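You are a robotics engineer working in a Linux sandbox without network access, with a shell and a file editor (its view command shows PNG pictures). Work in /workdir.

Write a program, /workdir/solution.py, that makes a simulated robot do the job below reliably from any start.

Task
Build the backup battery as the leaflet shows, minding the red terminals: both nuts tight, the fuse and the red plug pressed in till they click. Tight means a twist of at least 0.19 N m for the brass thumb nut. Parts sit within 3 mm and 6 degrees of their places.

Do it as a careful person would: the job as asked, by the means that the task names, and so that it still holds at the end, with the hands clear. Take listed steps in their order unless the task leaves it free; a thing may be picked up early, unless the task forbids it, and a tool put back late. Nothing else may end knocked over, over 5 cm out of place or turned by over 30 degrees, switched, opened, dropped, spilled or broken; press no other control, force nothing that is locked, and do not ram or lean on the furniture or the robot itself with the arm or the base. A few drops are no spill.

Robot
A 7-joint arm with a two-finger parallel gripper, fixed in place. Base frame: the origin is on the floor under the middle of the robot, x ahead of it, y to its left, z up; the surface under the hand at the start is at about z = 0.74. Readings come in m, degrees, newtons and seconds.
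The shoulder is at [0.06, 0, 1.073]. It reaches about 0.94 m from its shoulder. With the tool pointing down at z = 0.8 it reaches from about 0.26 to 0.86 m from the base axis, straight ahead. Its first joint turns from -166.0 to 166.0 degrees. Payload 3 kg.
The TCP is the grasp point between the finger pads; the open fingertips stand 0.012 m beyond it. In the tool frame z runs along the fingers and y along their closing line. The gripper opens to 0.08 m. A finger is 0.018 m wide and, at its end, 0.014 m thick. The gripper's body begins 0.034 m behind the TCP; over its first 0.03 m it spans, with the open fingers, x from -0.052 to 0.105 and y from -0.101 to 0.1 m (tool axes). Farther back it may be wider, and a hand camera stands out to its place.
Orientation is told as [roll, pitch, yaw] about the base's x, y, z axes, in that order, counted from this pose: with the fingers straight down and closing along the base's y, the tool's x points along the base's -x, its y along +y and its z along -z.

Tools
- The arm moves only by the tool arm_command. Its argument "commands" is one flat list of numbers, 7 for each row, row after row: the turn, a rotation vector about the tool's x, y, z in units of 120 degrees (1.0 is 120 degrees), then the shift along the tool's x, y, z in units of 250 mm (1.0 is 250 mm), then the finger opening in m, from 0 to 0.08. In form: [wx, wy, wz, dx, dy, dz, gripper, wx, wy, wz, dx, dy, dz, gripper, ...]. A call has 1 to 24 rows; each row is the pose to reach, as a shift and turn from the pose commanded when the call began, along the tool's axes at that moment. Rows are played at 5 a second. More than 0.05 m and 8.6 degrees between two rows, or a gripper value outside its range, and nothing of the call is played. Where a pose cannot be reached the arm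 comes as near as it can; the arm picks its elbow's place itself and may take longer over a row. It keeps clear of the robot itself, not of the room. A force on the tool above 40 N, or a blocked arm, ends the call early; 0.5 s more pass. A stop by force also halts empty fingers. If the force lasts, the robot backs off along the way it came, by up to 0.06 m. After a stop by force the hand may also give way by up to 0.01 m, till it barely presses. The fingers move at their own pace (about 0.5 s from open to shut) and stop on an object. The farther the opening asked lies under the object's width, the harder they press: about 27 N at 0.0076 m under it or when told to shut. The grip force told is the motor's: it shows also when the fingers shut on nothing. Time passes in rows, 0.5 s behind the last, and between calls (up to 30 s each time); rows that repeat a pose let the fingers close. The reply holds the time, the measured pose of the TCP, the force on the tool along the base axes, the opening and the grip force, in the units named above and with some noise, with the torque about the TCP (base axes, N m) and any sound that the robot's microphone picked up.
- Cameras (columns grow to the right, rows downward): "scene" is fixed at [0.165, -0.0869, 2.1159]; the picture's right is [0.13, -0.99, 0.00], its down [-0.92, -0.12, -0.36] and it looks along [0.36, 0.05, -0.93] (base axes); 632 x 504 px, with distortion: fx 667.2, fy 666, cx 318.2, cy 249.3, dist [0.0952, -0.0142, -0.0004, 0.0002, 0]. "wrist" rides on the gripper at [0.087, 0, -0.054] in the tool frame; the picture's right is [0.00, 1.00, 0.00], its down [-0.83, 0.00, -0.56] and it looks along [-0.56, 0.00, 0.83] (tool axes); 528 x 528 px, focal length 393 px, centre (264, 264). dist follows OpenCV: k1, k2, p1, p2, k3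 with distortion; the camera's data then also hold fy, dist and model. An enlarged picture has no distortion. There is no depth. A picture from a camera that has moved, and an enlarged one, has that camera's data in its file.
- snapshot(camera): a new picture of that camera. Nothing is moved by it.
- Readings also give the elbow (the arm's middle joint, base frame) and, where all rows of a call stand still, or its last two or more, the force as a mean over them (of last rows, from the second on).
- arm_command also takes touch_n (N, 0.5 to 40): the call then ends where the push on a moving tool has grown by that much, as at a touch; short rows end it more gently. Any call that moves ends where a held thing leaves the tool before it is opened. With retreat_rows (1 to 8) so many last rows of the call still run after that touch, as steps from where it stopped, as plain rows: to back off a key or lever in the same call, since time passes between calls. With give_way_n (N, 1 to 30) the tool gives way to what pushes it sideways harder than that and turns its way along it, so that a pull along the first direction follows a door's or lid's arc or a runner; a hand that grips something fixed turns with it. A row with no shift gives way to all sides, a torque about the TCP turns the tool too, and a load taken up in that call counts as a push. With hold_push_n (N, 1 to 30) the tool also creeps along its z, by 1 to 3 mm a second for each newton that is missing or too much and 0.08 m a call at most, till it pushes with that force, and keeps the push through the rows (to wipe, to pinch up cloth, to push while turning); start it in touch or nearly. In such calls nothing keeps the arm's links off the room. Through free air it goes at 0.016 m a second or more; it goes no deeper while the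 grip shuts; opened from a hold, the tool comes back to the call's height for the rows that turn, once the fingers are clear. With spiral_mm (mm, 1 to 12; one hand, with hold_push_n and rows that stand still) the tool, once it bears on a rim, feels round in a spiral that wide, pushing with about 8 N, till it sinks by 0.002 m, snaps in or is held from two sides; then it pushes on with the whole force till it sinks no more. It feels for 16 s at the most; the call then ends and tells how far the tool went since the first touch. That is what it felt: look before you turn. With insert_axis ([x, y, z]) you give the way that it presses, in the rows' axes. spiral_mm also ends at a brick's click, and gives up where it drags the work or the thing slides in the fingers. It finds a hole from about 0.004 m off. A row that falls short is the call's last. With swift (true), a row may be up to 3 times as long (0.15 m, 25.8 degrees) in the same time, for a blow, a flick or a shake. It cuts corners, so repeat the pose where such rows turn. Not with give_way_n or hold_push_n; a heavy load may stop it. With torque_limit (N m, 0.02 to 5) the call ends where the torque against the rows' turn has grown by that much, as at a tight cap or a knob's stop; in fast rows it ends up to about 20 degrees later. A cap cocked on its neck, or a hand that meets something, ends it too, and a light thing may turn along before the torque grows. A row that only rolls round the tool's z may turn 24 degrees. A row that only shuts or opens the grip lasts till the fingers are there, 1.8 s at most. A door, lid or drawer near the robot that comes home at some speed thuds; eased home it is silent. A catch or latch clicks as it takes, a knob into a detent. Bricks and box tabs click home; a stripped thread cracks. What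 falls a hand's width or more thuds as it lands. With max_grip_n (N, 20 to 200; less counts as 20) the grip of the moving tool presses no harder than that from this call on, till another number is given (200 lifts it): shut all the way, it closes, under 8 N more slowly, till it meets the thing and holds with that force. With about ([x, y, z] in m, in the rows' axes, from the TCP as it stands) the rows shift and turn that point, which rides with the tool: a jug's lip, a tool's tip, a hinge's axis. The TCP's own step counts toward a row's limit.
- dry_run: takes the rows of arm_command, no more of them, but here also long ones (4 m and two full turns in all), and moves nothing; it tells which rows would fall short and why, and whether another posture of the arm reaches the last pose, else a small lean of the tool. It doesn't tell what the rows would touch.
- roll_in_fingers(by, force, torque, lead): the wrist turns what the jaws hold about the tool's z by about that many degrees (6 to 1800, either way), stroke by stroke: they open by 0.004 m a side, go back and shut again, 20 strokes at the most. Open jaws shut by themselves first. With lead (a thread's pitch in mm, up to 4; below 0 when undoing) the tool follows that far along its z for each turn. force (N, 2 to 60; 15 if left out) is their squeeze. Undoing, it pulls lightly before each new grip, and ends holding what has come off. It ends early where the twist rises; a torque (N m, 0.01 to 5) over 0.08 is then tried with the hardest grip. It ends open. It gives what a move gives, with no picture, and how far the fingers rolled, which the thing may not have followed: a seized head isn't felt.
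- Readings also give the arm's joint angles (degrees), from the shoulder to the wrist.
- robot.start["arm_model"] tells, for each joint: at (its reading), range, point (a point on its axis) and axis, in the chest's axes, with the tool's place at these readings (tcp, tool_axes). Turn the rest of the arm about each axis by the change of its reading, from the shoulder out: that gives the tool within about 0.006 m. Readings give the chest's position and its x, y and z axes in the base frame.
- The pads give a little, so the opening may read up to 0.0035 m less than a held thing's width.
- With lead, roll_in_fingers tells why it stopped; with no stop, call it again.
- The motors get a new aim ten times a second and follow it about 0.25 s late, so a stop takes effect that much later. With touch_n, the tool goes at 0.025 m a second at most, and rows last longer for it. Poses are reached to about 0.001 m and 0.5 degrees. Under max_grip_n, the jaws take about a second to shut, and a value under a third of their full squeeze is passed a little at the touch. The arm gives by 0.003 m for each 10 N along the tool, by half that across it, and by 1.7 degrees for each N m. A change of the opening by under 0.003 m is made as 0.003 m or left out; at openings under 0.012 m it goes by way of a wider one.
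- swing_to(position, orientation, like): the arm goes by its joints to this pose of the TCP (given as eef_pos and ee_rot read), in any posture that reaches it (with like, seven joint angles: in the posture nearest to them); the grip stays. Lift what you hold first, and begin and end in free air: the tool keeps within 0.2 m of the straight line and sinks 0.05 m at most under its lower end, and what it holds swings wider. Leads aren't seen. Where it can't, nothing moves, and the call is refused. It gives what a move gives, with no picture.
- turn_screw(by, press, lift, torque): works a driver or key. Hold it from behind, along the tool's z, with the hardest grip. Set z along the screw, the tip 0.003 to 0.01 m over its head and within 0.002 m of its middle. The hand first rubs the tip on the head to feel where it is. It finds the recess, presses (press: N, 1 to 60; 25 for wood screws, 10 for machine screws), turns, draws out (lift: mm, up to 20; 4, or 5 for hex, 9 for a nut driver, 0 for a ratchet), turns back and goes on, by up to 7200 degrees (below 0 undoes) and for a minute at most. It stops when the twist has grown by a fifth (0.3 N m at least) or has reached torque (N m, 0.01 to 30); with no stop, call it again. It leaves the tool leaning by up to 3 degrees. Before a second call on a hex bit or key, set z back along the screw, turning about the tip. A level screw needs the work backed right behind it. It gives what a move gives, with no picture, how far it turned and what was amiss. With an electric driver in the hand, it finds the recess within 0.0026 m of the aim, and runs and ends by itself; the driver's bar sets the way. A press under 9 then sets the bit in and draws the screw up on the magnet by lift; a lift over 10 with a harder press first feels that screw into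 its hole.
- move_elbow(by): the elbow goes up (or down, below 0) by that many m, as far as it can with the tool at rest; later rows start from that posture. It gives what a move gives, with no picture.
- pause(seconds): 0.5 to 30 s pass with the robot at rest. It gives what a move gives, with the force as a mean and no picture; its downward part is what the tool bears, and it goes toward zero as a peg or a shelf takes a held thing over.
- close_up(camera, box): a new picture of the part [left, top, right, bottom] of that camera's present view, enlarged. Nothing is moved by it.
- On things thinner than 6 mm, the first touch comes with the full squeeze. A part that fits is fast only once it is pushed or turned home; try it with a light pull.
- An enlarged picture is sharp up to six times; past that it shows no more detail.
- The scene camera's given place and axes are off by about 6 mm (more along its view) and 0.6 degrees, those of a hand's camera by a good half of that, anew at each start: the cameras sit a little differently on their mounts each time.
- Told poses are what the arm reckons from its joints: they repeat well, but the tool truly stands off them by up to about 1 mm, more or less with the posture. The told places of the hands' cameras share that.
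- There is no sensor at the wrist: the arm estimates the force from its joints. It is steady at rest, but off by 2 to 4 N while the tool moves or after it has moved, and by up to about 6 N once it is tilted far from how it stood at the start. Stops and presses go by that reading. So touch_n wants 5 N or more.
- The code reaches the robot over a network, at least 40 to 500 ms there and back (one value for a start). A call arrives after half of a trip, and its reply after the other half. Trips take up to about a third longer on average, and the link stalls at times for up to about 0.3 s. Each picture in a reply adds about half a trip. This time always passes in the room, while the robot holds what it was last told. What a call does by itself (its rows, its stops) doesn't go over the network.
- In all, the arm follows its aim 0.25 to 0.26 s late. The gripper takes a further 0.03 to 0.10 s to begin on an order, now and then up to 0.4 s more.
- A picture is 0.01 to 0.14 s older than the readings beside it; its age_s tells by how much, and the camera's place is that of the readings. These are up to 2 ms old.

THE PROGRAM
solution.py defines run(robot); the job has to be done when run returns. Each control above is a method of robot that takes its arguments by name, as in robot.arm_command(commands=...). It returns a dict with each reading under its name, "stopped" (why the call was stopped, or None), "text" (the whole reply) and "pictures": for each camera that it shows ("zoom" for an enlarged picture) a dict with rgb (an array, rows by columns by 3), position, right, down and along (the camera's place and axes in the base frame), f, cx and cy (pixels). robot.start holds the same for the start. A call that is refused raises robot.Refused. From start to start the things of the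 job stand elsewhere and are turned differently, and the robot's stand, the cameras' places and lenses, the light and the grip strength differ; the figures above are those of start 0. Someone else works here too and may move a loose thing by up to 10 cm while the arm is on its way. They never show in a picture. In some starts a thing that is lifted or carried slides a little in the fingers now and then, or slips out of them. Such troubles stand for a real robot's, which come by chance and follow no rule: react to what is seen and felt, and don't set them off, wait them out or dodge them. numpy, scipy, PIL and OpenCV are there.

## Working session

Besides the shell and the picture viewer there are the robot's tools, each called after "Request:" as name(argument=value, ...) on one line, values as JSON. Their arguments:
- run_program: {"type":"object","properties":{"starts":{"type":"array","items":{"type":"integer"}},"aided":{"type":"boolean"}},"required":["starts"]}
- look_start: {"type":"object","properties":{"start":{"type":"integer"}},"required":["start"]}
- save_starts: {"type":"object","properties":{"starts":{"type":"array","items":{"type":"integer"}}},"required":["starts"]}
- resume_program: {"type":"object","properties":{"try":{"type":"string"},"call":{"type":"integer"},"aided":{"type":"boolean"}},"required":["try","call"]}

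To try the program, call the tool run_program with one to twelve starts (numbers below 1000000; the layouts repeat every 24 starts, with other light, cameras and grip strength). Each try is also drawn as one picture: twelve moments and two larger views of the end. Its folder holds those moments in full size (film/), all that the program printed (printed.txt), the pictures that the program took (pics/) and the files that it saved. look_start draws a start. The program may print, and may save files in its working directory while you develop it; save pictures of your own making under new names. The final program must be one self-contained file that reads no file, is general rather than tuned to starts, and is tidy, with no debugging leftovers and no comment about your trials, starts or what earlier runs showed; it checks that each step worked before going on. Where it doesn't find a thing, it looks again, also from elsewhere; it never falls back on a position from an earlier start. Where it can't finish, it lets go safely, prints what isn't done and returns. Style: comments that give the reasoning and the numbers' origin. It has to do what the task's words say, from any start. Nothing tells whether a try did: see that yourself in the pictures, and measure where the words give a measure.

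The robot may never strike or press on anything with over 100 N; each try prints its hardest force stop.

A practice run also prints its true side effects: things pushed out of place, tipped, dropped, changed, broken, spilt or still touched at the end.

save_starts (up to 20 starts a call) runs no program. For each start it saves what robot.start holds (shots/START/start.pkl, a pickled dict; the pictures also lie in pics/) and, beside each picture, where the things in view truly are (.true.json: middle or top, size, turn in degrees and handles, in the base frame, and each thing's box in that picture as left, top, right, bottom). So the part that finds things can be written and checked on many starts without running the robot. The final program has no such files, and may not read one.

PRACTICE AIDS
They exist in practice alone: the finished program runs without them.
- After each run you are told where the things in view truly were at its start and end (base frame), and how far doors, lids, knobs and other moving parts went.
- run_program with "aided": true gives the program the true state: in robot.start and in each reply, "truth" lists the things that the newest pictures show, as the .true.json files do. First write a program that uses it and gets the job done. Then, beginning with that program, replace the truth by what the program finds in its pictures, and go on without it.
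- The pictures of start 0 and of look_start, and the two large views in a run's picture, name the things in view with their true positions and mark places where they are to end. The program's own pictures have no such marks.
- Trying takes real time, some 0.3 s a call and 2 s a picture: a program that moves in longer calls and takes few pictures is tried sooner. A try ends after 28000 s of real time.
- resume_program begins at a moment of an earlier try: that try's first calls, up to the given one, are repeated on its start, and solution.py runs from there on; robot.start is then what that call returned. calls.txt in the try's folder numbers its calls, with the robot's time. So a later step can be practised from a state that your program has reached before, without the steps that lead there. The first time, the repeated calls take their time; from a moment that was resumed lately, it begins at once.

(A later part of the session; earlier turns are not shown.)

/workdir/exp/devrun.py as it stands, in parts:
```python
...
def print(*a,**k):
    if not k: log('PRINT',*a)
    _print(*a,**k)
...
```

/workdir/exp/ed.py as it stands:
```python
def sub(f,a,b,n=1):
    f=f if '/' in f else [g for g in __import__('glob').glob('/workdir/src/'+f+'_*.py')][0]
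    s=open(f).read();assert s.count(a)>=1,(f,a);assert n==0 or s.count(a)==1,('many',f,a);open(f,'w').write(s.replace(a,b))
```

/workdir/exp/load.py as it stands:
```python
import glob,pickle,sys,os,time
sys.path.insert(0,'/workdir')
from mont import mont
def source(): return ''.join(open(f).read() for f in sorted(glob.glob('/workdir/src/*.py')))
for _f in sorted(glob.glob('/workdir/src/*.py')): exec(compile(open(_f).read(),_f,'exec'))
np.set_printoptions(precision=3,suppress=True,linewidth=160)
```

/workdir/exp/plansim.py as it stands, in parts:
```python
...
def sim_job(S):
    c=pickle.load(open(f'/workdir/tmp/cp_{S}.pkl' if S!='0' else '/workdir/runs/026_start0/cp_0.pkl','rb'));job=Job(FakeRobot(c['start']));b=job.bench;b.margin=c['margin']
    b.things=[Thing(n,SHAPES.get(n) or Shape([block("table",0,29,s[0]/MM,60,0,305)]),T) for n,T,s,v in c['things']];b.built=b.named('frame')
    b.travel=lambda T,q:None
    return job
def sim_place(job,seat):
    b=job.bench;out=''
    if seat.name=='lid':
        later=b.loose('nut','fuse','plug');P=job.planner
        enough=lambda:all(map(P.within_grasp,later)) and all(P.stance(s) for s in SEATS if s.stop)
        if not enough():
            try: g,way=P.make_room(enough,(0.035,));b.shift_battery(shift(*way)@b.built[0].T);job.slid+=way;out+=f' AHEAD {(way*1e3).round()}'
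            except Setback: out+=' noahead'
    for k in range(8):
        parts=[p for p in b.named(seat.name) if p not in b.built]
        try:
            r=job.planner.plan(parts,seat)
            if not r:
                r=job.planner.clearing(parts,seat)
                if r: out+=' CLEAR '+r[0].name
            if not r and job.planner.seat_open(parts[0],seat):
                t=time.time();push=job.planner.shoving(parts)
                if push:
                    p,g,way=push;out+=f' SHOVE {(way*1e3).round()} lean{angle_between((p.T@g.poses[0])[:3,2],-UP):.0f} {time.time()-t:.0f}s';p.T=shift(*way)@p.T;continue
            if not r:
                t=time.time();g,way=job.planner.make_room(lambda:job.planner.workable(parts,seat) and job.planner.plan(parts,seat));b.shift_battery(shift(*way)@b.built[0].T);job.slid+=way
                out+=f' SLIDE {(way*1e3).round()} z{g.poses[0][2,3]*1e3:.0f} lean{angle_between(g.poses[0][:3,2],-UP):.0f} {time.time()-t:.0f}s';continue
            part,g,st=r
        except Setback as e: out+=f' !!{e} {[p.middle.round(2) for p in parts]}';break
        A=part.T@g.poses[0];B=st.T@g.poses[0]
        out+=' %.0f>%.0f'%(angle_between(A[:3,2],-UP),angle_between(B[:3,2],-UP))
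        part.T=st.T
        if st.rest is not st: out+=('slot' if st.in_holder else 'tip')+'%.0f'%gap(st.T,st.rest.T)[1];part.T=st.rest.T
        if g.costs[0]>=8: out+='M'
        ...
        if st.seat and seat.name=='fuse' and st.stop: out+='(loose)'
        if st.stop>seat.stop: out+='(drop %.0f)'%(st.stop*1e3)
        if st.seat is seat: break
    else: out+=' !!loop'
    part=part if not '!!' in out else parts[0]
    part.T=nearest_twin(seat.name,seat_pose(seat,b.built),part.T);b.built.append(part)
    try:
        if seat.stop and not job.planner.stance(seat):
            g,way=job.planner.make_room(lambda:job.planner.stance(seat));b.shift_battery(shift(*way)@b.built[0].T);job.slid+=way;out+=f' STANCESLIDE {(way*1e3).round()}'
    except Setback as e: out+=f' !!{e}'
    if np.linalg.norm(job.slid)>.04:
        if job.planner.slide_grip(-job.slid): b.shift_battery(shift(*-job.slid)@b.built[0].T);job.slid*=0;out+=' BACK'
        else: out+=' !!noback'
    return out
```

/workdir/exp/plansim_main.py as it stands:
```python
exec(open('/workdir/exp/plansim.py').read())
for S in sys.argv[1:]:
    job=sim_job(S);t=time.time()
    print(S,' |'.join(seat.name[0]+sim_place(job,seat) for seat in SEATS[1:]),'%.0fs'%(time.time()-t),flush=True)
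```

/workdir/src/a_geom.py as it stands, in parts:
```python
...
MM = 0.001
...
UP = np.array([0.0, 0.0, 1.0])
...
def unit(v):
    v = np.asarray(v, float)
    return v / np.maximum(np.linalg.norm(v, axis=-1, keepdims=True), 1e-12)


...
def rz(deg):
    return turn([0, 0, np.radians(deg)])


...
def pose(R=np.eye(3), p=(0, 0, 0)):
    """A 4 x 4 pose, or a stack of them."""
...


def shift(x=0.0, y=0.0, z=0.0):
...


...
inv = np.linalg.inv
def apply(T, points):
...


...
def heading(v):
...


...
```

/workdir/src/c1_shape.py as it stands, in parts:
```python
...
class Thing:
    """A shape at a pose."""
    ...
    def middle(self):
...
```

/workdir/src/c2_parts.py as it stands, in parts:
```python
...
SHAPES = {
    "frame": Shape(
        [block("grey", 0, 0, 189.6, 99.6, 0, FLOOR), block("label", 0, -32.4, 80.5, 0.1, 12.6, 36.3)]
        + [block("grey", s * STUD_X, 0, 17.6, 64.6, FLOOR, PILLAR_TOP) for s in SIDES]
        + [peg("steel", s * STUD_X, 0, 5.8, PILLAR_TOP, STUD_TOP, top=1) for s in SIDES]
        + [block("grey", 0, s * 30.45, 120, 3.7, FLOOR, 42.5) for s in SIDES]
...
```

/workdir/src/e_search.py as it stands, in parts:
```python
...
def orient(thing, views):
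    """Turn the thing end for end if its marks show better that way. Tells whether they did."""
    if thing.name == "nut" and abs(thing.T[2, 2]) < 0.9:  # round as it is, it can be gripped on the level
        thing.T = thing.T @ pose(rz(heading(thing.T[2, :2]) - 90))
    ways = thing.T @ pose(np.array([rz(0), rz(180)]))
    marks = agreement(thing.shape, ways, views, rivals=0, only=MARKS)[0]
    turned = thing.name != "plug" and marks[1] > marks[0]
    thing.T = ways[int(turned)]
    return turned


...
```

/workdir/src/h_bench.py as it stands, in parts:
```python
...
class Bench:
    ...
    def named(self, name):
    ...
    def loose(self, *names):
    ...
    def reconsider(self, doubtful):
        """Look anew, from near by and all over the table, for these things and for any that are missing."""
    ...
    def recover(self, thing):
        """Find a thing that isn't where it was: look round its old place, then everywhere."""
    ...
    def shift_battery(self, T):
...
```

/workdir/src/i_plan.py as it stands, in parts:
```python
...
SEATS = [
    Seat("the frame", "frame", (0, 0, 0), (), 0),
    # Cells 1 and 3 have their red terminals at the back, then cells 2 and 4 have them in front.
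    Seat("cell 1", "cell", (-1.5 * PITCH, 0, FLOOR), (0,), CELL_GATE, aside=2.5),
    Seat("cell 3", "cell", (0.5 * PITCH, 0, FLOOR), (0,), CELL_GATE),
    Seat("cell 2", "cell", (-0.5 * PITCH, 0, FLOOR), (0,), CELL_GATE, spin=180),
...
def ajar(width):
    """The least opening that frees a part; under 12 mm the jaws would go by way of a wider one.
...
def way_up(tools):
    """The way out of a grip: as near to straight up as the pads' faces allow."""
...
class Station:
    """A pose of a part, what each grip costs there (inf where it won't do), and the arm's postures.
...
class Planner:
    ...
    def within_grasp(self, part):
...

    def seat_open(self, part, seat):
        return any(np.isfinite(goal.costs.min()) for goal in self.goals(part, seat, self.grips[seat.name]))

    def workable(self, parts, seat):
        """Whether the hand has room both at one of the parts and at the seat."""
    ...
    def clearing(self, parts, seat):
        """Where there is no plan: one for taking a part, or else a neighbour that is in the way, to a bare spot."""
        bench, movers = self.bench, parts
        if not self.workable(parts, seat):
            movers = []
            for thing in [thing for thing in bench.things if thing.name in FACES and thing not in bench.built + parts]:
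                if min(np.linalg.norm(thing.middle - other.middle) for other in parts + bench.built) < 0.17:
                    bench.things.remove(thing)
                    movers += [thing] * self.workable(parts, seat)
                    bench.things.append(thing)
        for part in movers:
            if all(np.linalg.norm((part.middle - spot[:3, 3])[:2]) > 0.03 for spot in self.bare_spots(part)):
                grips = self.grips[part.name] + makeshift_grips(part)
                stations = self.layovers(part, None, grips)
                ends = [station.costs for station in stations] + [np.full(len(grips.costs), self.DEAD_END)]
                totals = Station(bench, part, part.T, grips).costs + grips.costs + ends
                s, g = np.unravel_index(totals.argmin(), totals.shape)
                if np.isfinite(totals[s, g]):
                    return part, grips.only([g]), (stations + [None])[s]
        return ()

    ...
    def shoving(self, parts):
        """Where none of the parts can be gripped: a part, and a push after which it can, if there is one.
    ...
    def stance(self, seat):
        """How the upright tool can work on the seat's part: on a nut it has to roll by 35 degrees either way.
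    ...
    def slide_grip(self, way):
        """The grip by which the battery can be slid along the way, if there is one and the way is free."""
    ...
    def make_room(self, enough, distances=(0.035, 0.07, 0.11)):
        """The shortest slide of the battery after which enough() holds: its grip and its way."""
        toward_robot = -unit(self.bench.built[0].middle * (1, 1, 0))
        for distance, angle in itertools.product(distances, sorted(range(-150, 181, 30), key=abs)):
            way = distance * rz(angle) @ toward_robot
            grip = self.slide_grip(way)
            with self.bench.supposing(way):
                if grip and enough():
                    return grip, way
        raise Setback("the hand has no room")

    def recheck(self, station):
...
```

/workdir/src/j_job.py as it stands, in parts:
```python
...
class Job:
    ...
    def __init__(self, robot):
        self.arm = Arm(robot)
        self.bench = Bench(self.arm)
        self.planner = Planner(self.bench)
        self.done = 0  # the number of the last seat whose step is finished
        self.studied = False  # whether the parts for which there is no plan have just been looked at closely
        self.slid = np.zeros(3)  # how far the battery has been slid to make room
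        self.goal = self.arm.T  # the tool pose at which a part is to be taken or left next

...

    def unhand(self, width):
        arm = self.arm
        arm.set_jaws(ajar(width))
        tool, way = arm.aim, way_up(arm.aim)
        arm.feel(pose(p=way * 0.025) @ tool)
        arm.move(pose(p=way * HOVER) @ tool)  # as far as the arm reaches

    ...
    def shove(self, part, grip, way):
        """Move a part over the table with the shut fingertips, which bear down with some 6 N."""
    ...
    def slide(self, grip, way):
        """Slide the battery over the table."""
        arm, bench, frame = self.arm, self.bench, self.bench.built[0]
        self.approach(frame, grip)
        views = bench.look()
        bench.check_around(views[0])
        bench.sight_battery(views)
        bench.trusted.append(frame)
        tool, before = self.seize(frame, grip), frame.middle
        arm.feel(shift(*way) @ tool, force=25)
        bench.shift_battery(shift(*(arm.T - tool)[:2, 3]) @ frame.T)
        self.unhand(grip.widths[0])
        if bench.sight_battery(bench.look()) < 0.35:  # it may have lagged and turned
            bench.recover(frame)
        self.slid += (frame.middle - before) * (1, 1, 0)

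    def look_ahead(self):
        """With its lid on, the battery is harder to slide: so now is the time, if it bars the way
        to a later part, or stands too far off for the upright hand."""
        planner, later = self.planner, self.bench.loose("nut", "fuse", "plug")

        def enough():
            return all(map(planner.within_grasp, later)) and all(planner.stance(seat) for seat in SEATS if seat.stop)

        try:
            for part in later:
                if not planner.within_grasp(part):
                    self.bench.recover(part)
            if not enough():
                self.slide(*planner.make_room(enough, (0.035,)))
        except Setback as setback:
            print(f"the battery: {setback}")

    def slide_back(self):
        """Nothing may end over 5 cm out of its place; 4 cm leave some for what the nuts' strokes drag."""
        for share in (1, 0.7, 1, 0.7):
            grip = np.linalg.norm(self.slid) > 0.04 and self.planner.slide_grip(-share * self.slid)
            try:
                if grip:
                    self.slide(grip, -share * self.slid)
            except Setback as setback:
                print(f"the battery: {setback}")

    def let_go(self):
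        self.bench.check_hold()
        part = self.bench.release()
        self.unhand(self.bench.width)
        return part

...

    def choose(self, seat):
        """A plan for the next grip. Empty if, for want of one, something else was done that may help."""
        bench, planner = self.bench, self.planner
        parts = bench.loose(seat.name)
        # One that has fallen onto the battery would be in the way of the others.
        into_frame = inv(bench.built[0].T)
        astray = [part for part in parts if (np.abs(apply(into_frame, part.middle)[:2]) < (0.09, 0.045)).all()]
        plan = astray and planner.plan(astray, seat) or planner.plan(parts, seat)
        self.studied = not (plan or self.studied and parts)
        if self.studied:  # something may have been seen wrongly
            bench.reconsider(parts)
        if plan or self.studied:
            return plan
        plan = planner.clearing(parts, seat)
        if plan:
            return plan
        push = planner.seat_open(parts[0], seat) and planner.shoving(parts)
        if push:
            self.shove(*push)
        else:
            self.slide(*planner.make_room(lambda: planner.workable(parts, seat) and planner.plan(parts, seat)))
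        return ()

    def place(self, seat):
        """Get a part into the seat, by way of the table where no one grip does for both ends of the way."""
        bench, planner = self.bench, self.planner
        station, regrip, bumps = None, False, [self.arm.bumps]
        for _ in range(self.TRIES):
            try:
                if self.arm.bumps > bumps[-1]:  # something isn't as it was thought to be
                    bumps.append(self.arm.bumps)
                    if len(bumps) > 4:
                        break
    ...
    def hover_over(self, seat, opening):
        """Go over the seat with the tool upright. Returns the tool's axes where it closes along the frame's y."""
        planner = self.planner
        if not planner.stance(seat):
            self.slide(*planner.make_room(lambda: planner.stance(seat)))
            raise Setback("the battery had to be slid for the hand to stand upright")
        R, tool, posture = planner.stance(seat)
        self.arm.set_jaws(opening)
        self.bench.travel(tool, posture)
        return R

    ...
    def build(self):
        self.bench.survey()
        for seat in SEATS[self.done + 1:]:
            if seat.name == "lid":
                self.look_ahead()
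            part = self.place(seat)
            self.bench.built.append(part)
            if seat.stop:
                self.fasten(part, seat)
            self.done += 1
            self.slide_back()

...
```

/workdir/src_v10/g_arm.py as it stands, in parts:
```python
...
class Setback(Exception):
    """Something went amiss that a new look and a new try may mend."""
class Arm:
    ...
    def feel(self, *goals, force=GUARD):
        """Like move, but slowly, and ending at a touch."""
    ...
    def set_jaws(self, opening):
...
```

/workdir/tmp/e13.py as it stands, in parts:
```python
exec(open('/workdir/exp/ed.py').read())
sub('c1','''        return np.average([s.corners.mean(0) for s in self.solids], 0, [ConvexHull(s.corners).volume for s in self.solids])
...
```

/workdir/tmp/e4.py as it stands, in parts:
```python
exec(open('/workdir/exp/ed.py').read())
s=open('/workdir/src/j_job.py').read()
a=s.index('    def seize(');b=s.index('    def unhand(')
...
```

```bash
cd /workdir; cat > tmp/e14.py <<'E'
exec(open('/workdir/exp/ed.py').read())
sub('e','''    if thing.name == "nut" and abs(thing.T[2, 2]) < 0.9:  # round as it is, it can be gripped on the level
        thing.T = thing.T @ pose(rz(heading(thing.T[2, :2]) - 90))
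''','''    if thing.name == "nut":  # round as it is, it can be gripped on the level, and straight from the robot's side
        facing = UP if abs(thing.T[2, 2]) < 0.9 else thing.middle * (1, 1, 0)
        thing.T = thing.T @ pose(rz(heading(facing @ thing.T[:3, :3]) - 90))
''')
sub('i','''    def seat_open(self, part, seat):''','''    def barred(self, parts):
        """Those of the parts that the hand couldn't get at past the finished battery, with 4 mm to spare."""
        bench, known, T = self.bench, self.bench.things, shift(z=4 * MM) @ self.bench.built[0].T
        coming = [Thing(seat.name, SHAPES[seat.name], T @ seat.T) for seat in SEATS[len(bench.built):-1]]
        bench.things = [thing for thing in known if thing.name != "lid"] + coming
        parts, bench.things = [part for part in parts if not self.within_grasp(part)], known
        return parts

    def seat_open(self, part, seat):''')
sub('i','''                    bench.things.append(thing)
        for part in movers:
''','''                    bench.things.append(thing)
        return self.removal(movers)

    def removal(self, parts):
        """A plan for taking one of the parts to a bare spot; empty if there is none."""
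        for part in parts:
''')
sub('i','totals = Station(bench, part, part.T, grips).costs + grips.costs + ends','totals = Station(self.bench, part, part.T, grips).costs + grips.costs + ends')
sub('i','''        """The shortest slide of the battery after which enough() holds: its grip and its way."""''','''        """The shortest slide of the battery after which enough() holds: its grip and its way, if there is one."""''')
sub('i','''                    return grip, way
        raise Setback("the hand has no room")
''','''                    return grip, way
        return ()
''')
a=open('/workdir/src/j_job.py').read()
i,j=a.index('    def look_ahead(self):'),a.index('    def let_go(self):')
a=a[:i]+'''    def look_ahead(self):
        """With its lid on, the battery is harder to slide and to reach over. So now is the time to slide it, if it
        stands too far off for the upright hand or bars the way to a later part. Returns a plan to fetch such a part."""
        planner, barred = self.planner, self.planner.barred(self.bench.loose("nut", "fuse", "plug"))

        def enough():
            return all(map(planner.within_grasp, barred)) and all(planner.stance(seat) for seat in SEATS if seat.stop)

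        for part in barred:
            self.bench.recover(part)
        slide = not enough() and planner.make_room(enough, (0.035, 0.05))
        if slide:
            self.slide(*slide)
        return planner.removal(planner.barred(barred))

    def slide_back(self):
        """Nothing may end over 5 cm out of its place; 4 cm leave some for what the nuts' strokes drag."""
        for rest in (0.015, 0.028) * 3:
            way = rest * unit(self.slid) - self.slid
            grip = np.linalg.norm(self.slid) > 0.04 and self.planner.slide_grip(way)
            try:
                if grip:
                    self.slide(grip, way)
            except Setback as setback:
                print(f"the battery: {setback}")

'''+a[j:]
i,j=a.index('    def choose(self, seat):'),a.index('    def place(self, seat):')
a=a[:i]+'''    def choose(self, seat):
        """A plan for the next grip. Empty if, for want of one, something else was done that may help."""
        bench, planner = self.bench, self.planner
        while seat.name == "lid" and self.foresight:
            self.foresight -= 1
            plan = self.look_ahead()
            if plan:
                return plan
        parts, into_frame = bench.loose(seat.name), inv(bench.built[0].T)
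        # One that has fallen onto the battery would be in the way of the others.
        astray = [part for part in parts if (np.abs(apply(into_frame, part.middle)[:2]) < (0.09, 0.045)).all()]
        plan = astray and planner.plan(astray, seat) or planner.plan(parts, seat)
        self.stuck = 0 if plan else self.stuck + 1
        if self.stuck % 5 == 1 or not parts:  # something may have been seen wrongly
            bench.reconsider(parts)
            return ()
        return plan or planner.clearing(parts, seat) or self.rearrange(parts, seat)

    def rearrange(self, parts, seat):
        """Push a part to where it can be gripped; where that can't be done or hasn't helped, slide the battery."""
        planner = self.planner
        push = planner.seat_open(parts[0], seat) and planner.shoving(parts)
        slide = (self.stuck > 3 or not push) and planner.make_room(
            lambda: planner.workable(parts, seat) and planner.plan(parts, seat))
        if slide:
            self.slide(*slide)
        elif push:
            self.shove(*push)
        else:
            raise Setback("the hand has no room")

'''+a[j:]
open('/workdir/src/j_job.py','w').write(a)
sub('j','''        self.studied = False  # whether the parts for which there is no plan have just been looked at closely
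''','''        self.stuck = 0  # how many times running there has been no plan
        self.foresight = 5  # how many more times the parts that come after the lid are seen to before it
''')
sub('j','''            if seat.name == "lid":
                self.look_ahead()
            part = self.place''','''            part = self.place''')
sub('j','''        planner = self.planner
        if not planner.stance(seat):
            self.slide(*planner.make_room(lambda: planner.stance(seat)))
            raise Setback("the battery had to be slid for the hand to stand upright")
        R, tool, posture = planner.stance(seat)
''','''        planner = self.planner
        slide = not planner.stance(seat) and planner.make_room(lambda: planner.stance(seat))
        if slide:
            self.slide(*slide)
        if not planner.stance(seat):
            raise Setback("the hand can't stand upright over it")
        R, tool, posture = planner.stance(seat)
''')
sub('j','''    def unhand(self, width):
        arm = self.arm
        arm.set_jaws(ajar(width))
        tool, way = arm.aim, way_up(arm.aim)
        arm.feel(pose(p=way * 0.025) @ tool)
''','''    def unhand(self, width, back=0.0):
        """Open, and go up; but first back along the fingers by so much."""
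        arm = self.arm
        arm.set_jaws(ajar(width))
        tool, way = arm.aim @ shift(z=-back), way_up(arm.aim)
        arm.feel(*[tool] * bool(back), pose(p=way * 0.025) @ tool)
''')
sub('j','''        self.unhand(grip.widths[0])
        if bench.sight''','''        self.unhand(grip.widths[0], back=0.04)  # out from under the lid's end
        if bench.sight''')
E
python3 tmp/e14.py
python3 - <<'E'
s=open('/workdir/exp/plansim.py').read()
i,j=s.index("    if seat.name=='lid':"),s.index("    for k in range(8):")
s=s[:i]+"""    if seat.name=='lid':
        P=job.planner
        def slide(g,way):
            nonlocal out
            way=way*.77;b.shift_battery(shift(*way)@b.built[0].T);job.slid+=way;out+=f' AHEAD {(way*1e3).round()}'
        job.slide=slide;b.recover=lambda p:None
        for _ in range(5):
            r=job.look_ahead()
            if r: out+=f' FETCH {r[0].name} {r[0].middle.round(2)}';r[0].T=r[2].rest.T
        left=P.barred(b.loose('nut','fuse','plug'))
        if left: out+=' barred '+str([p.name for p in left])
"""+s[j:]
s=s.replace("g,way=job.planner.make_room(lambda:job.planner.workable(parts,seat) and job.planner.plan(parts,seat))","g,way=need(job.planner.make_room(lambda:job.planner.workable(parts,seat) and job.planner.plan(parts,seat)))")
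s=s.replace("g,way=job.planner.make_room(lambda:job.planner.stance(seat))","g,way=need(job.planner.make_room(lambda:job.planner.stance(seat)))")
s=s.replace("b.travel=lambda T,q:None","b.travel=lambda T,q:None\n    for n in b.named('nut'): n.T=n.T@pose(rz(heading((UP if abs(n.T[2,2])<.9 else n.middle*(1,1,0))@n.T[:3,:3])-90))")
s+="""def need(r):
    if not r: raise Setback('no room')
    return r
"""
open('/workdir/exp/plansim.py','w').write(s)
E
for s in 18 19 20 123 106; do cp runs/038_start$s/cp_0.pkl tmp/cp_$s.pkl; done
(OMP_NUM_THREADS=1 python3 exp/plansim_main.py 123 27 12 14 16 18 20 25 29 31 33 > tmp/p1.txt 2>&1 & OMP_NUM_THREADS=1 python3 exp/plansim_main.py 106 13 15 17 19 26 28 30 32 35 > tmp/p2.txt 2>&1; wait); cat tmp/p1.txt tmp/p2.txt | python3 -c "
import sys
for l in sys.stdin:
    p=l.split('|'); print(p[0].split()[0],'|'.join(p[9:]) if len(p)>9 else l,end='')"
```

```text
123 l 12>12[0] 12>12 |l AHEAD [-22. -16.   0.] AHEAD [-22. -16.   0.] FETCH nut [0.73 0.54 0.75] 4>6 BACK |n 0>0 |n 1>6 |f 12>12[90] 12>78 |p 30>78 35s
27 l 12>12[0] 12>12 |l AHEAD [-22. -16.   0.] FETCH nut [0.73 0.54 0.75] 5>6 |n 0>0 |n 0>0 |f 6>6[90] 12>78 |p 30>78 30s
12 l 12>12 |l AHEAD [-18. -20.   0.] 29>29[28] 16>12 |n 0>0 |n 0>0 |f 15>15M[90]H 66>24 |p 8>0[108] 30>70slot8[0] 6>6 55s
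14 l 30>30 |l 0>5M[28] 16>12 |n 0>0 |n 1>6 |f 3>6[90]H 66>24 |p 24>68slot16[0] 6>6 51s
16 l 12>12 |l 15>12 |n 0>0 |n 10>12 |f 48>42 |p 30>70slot8[0] 6>6 31s
18 l 54>36[0] 12>12 |l 45>20[28] 16>12 |n 0>0 |n 0>0 |f 30>60slot0[0] 0>0 |p 0>0[108] 30>78 60s
20 l 12>12 |l 15>15M[28] 28>0 |n 12>12 |n 0>0 |f 30>60slot0[0] 12>12 |p 24>68slot16[0] 6>6 41s
25 l 12>12 |l 4>0 |n 0>0 |n 0>0 |f 30>60slot0[0] 0>0 |p 30>70slot8[0] 6>6 40s
29 l 12>12 |l 8>36 |n 0>0 |n 3>6 |f 12>78 |p 0>0[108] 30>78 41s
31 l 11>12[90] 54>36[0] 12>12 |l 10>18 |n 0>0 |n 2>0 |f 15>15M[90]H 12>78 |p 18>18[108] 30>78 56s
33 l 12>12 |l 7>6 |n 0>0 |n 6>6 |f 0>0[90]H 12>78 |p 0>0[108] 30>78 34s
106 l SLIDE [-11. -33.   0.] z107 lean35 4s 24>24 |l 20>30 |n 0>0 |n 0>0 |f 12>78 |p 30>78 32s
13 l 12>12 |l 32>32[28] 16>12 |n 0>0 |n 2>6 |f 12>12[90]H 60>30 |p 30>70slot8[0] 6>6 43s
15 l 13>12 |l 24>26[28] 16>12 |n 0>0 |n 24>54 |f 12>78 |p 30>70slot8[0] 6>6 32s
17 l 12>12 |l 18>12 |n 0>0 |n 0>0 |f 6>6[90] 12>78 |p 0>0[108] 30>78 37s
19 l 12>12 |l 1>0 |n 0>0 |n 6>6 |f 12>78 |p 6>6[108] 30>78 33s
26 l 12>12 |l 16>12 |n 0>0 |n 0>0 |f 12>78 |p 24>68slot16[0] 6>6 28s
28 l 18>18 |l 16>12 |n 0>0 |n 15>15M[0] 0>0 |f 12>78 |p 30>78 39s
30 l 10>6[0] 12>12 |l 16>12 |n 0>0 |n 0>0 |f 18>18[90]H 66>24 |p 0>0[108] 30>78S(drop 4) 6>6 67s
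32 l 6>6 |l 32>36[28] 16>12 |n 4>0 |n 24>30 |f 15>15M[90]H 66>24 |p 30>70slot8[0] 6>6 43s
35 l 13>12 |l 36>38[28] 16>12 |n 0>0 |n 3>0 |f 12>78 |p 30>78 19s
```

```bash
cd /workdir; cat > tmp/e15.py <<'E'
exec(open('/workdir/exp/ed.py').read())
sub('j','''            self.slide(*slide)
        return planner.removal(planner.barred(barred))
''','''            self.slide(*slide)
        plan = planner.removal(planner.barred(barred))
        if not (slide or plan):
            self.foresight = 0
            self.slide_back()
        return plan
''')
sub('j','''        """Slide the battery over the table."""
        arm, bench, frame = self.arm, self.bench, self.bench.built[0]
''','''        """Slide the battery over the table. It lags some 6 mm behind the hand, as arm and grip give."""
        arm, bench, frame, lag = self.arm, self.bench, self.bench.built[0], 6 * MM * unit(way)
''')
sub('j','''        arm.feel(shift(*way) @ tool, force=25)
        bench.shift_battery(shift(*(arm.T - tool)[:2, 3]) @ frame.T)
''','''        arm.feel(shift(*way + lag) @ tool, force=25)
        bench.shift_battery(shift(*(arm.T - tool)[:2, 3] - lag[:2]) @ frame.T)
''')
sub('j','self.foresight = 5  # how many more times the parts that come after the lid are seen to before it','self.foresight = 6  # how many more times, at the most, the parts that come after the lid are seen to before it')
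E
python3 tmp/e15.py; sed -i 's/way=way\*.77;/way=way*.93;/' exp/plansim.py; awk 'length>120 {print FILENAME":"FNR": "$0}' src/*.py
(OMP_NUM_THREADS=1 python3 exp/plansim_main.py 123 12 > tmp/p1.txt 2>&1 & OMP_NUM_THREADS=1 python3 exp/plansim_main.py 27 106 > tmp/p2.txt 2>&1; wait); cat tmp/p1.txt tmp/p2.txt; sed -n '355,413p' runs/038_start123/log.txt | cut -c1-170; grep -c "changed by as much" runs/038_*/log.txt; grep -h " stud " runs/038_*/log.txt | cut -c14- | tr '\n' ';'
```

```text
123 c 18>18 |c 6>6 |c 12>12 |c 18>18 |d 0>0 |d 0>0 |d 0>0 |l 12>12 |l 12>12 |l 12>12[0] 12>12 |l AHEAD [-26. -19.   0.] FETCH nut [0.73 0.54 0.75] 4>6 |n 0>0 |n 1>6 |f 6>6[90] 12>78 |p 30>78 29s
12 c 18>18 |c 6>6 |c 6>6 |c 18>18 |d 0>0 |d 0>0 |d 6>6 |l 12>12 |l 12>12 |l 12>12 |l AHEAD [-22. -24.   0.] 29>29[28] 16>12 |n 0>0 |n 0>0 |f 15>15M[90]H 66>24 |p 8>0[108] 30>70slot8[0] 6>6 55s
27 c 18>18 |c 6>6 |c 12>12 |c 18>18 |d 0>0 |d 0>0 |d 0>0 |l 12>12 |l 12>12 |l 12>12[0] 12>12 |l AHEAD [-26. -19.   0.] FETCH nut [0.73 0.54 0.75] 5>6 |n 0>0 |n 0>0 |f 6>6[90] 12>78 |p 30>78 28s
106 c 18>18 |c 6>6 |c 30>30[0] 6>6 |c 12>12[0] 18>18 |d 0>0 |d 0>0 |d 0>0 |l 12>12 |l 12>12 |l SLIDE [-11. -33.   0.] z107 lean35 3s 24>24 |l 20>30 |n 0>0 |n 0>0 |f 12>78 |p 30>78 31s
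[1616 2394.7] plan the fuse at [0.73 0.21 0.76] w 29.0 tcp [10.64  0.   24.56] lean 66>24 seat cost 1.4 0.1s
[1622 2400.7]   inspect [0.9  0.56] [ 0.18  2.39 -0.92]mm [ 1.57  0.05 -0.05]deg lift 16.0 tilt 90
[1632 2412.8]   load 0.61 [-0.52 -0.33  0.32]mm [-0.24  2.44  0.63]deg g 0.0283 32.0
[1637 2422.1]   load 0.59 [ 2.25 -0.48 -0.45]mm [ 0.78 -3.35 -0.9 ]deg g 0.0283 31.7
[1637 2422.1]   battery 0.54 [-0.59 -0.19 -1.12]mm [ 0.08 -0.14 -0.24]deg
[1640 2425.2]   load 0.57 [ 0.55 -0.13 -0.07]mm [ 0.05 -1.42 -0.65]deg g 0.0283 31.9
[1640 2425.2]   battery 0.57 [ 0.39 -0.26  0.63]mm [ 0.04  0.03 -0.22]deg
[1646 2429.4]   load 0.61 [1.19 0.31 0.29]mm [-0.21 -3.34 -0.97]deg g 0.0283 31.6
[1646 2429.4]   battery 0.63 [-0.11 -0.11  0.01]mm [-0.1   0.13  0.15]deg
[1656 2436.9]   load 0.65 [ 1.42 -0.03 -0.31]mm [-0.09 -3.05 -0.05]deg g 0.0283 32.6
[1656 2436.9]   battery 0.48 [-0.06 -0.03  0.2 ]mm [-0.    0.    0.01]deg
[1668 2446.0]   load 0.66 [1.55 0.04 0.42]mm [-0.18 -2.44 -0.31]deg g 0.0283 31.5
[1668 2446.0]   battery 0.47 [-0.83 -0.03 -0.22]mm [-0.05 -0.01  1.35]deg
[1675 2452.2]   load 0.66 [ 0.19 -0.42 -0.2 ]mm [-0.04 -4.92 -0.11]deg g 0.0283 31.8
[1675 2452.2]   SITS NOT [-1.59  0.26  8.68]mm [ 0.08 -4.36 -0.09]deg
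[1678 2453.4]   load 0.79 [-7.1   0.39  1.2 ]mm [ 0.13 17.89  0.55]deg g 0.0283 32.1
[1678 2453.4]   battery 0.52 [-0.12 -0.03 -0.28]mm [ 0.02  0.02 -0.07]deg
[1690 2463.1]   load 0.60 [ 0.15  0.02 -0.01]mm [ 0.06 -2.39  0.21]deg g 0.0283 32.2
[1690 2463.1]   battery 0.55 [ 0.54  0.59 -0.01]mm [ 0.04 -0.19 -0.76]deg
[1698 2469.3]   load 0.54 [2.55 0.15 0.76]mm [ 0.49 -0.92 -0.27]deg g 0.0283 31.9
[1698 2469.3]   battery 0.60 [-0.09  0.08 -0.08]mm [-0.03  0.04 -0.09]deg
[1704 2473.9]   load 0.58 [ 1.28 -0.56  0.42]mm [-0.24 -2.16 -0.93]deg g 0.0283 31.8
[1704 2473.9]   battery 0.65 [-0.51 -0.37  0.18]mm [-0.03  0.15 -0.04]deg
[1713 2482.4] PRINT the fuse: it won't go in
[1713 2482.4] replan True table [0.71 0.23 0.75]
[1717 2490.6]   load 0.55 [-0.1  -0.47 -1.05]mm [-0.23 -2.15 -0.66]deg g 0.0283 32.2
[1719 2492.9]   load 0.55 [0.5  0.59 0.36]mm [0.27 0.3  0.19]deg g 0.0283 31.6
[1719 2492.9]   holder 0.67 [ 0.23 -0.33 -0.49]mm [ 0.    0.06 -0.07]deg
[1721 2494.8]   load 0.63 [-4.7  -0.01  0.1 ]mm [-0.2   8.69  0.15]deg g 0.0283 31.5
[1721 2494.8]   holder 0.64 [-0.23 -0.25  0.07]mm [-0.    0.02  0.13]deg
[1726 2501.5] plan the fuse at [0.71 0.23 0.76] w 29.0 tcp [ 0.   0.  27.8] lean 0>0 seat cost 0.5 0.4s
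[1732 2510.8]   inspect [0.98 0.58] [1.28 1.07 1.05]mm [ 0.28 -0.55  0.09]deg lift 6.4 tilt 1
[1742 2522.8]   load 0.72 [ 0.27  0.09 -1.04]mm [-0.08  0.8  -0.21]deg g 0.0283 32.3
[1747 2528.5]   load 0.64 [-2.43 -0.46  0.76]mm [-0.07  2.38  0.02]deg g 0.0283 31.1
[1747 2528.5]   battery 0.58 [ 0.7   0.65 -0.79]mm [ 0.05 -0.07 -0.2 ]deg
[1750 2532.6]   load 0.71 [ 2.48  0.17 -0.28]mm [ 0.32 -2.27  0.36]deg g 0.0283 32.5
[1750 2532.6]   battery 0.51 [0.83 0.48 0.3 ]mm [ 0.02 -0.14  0.32]deg
[1757 2539.0]   load 0.67 [ 0.35 -0.13 -0.08]mm [-0.16 -0.3  -0.04]deg g 0.0283 31.7
[1766 2546.1]    ! arm_command None F [-2.0, 0.2, 12.4] g 0.0283 snap ['heard: snap']
[1772 2552.3]   battery 0.45 [-0.52  0.27 -1.05]mm [0.01 0.4  0.05]deg
[1772 2552.3]   sits [-1.5   0.9   3.72]mm [ 0.79 -0.88  0.13]deg
[1772 2552.3] VERIFY the fuse True 0.59 0.93
[1774 2552.3]   battery 0.55 [-0.12 -0.13  0.09]mm [-0.04  0.05  0.01]deg
[1774 2552.3]   sits [-1.29  0.96  3.28]mm [ 0.74 -0.86  0.09]deg
[1774 2552.3] VERIFY the fuse True 0.60 0.94
[1774 2552.3] checkpoint 14 real 2597
[1774 2552.3] plan the plug at [0.44 0.18 0.75] w 30.0 tcp [12.24  0.   27.58] lean 30>78 seat cost 1.4 0.1s
[1776 2559.1]    REFUSED swing_to it found no way there; nothing moved {'position': [0.43291761903686243, 0.19055888929900888, 1.0048868356000509], 'orientation': [6.3117
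[1780 2564.1]   inspect [0.89 0.63] [ 0.06 -0.39  0.18]mm [ 0.09  0.   -0.03]deg lift -0.0 tilt 108
[1790 2576.5]   load 0.62 [-0.61 -0.03 -0.77]mm [0.1  0.16 0.53]deg g 0.0288 31.9
[1796 2586.1]   load 0.62 [ 1.43 -0.39 -3.18]mm [-0.31 -3.81  0.18]deg g 0.0288 31.5
[1796 2586.1] PRINT the plug: the plug has shifted in the fingers
[1796 2586.1] replan False table [0.75 0.19 0.75]
[1800 2601.9]   load 0.51 [-1.07  0.46  0.59]mm [ 0.21  2.95 -0.24]deg g 0.0288 31.7
[1803 2603.9]   load 0.55 [ 0.58 -0.04  0.73]mm [-0.2  -0.12  0.13]deg g 0.0288 31.8
[1803 2603.9]   holder 0.67 [ 0.77  0.37 -0.3 ]mm [ 0.01 -0.12  0.02]deg
[1806 2606.1]   load 0.57 [0.06 0.09 0.58]mm [ 0.25  0.47 -0.11]deg g 0.0288 32.0
[1806 2606.1]   holder 0.72 [-0.05  0.1  -0.16]mm [-0.01 -0.   -0.02]deg
[1811 2612.8] plan the plug at [0.75 0.19 0.76] w 30.0 tcp [ 0.29  0.   29.78] lean 6>6 seat cost 0.0 0.3s
runs/038_start106/log.txt:5
runs/038_start123/log.txt:12
runs/038_start18/log.txt:1
runs/038_start19/log.txt:1
runs/038_start20/log.txt:2
runs/038_start36/log.txt:2
   stud 0.51 [0.08 0.1 ];   stud 0.62 [-0.16 -0.05];   stud 0.40 [-0.03  1.39];   stud 0.00 [ 0. -0.];   stud 0.44 [0.12 0.29];   stud 0.68 [-0.17  0.19];   stud 0.55 [ 0.12 -0.21];   stud 0.35 [ 0.26 -0.85];   stud 0.19 [0. 0.];   stud 0.63 [-0.14  0.38];   stud 0.42 [-0.05  0.68];   stud 0.42 [-0.01  0.15];   stud 0.53 [-0.35  0.34];
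```

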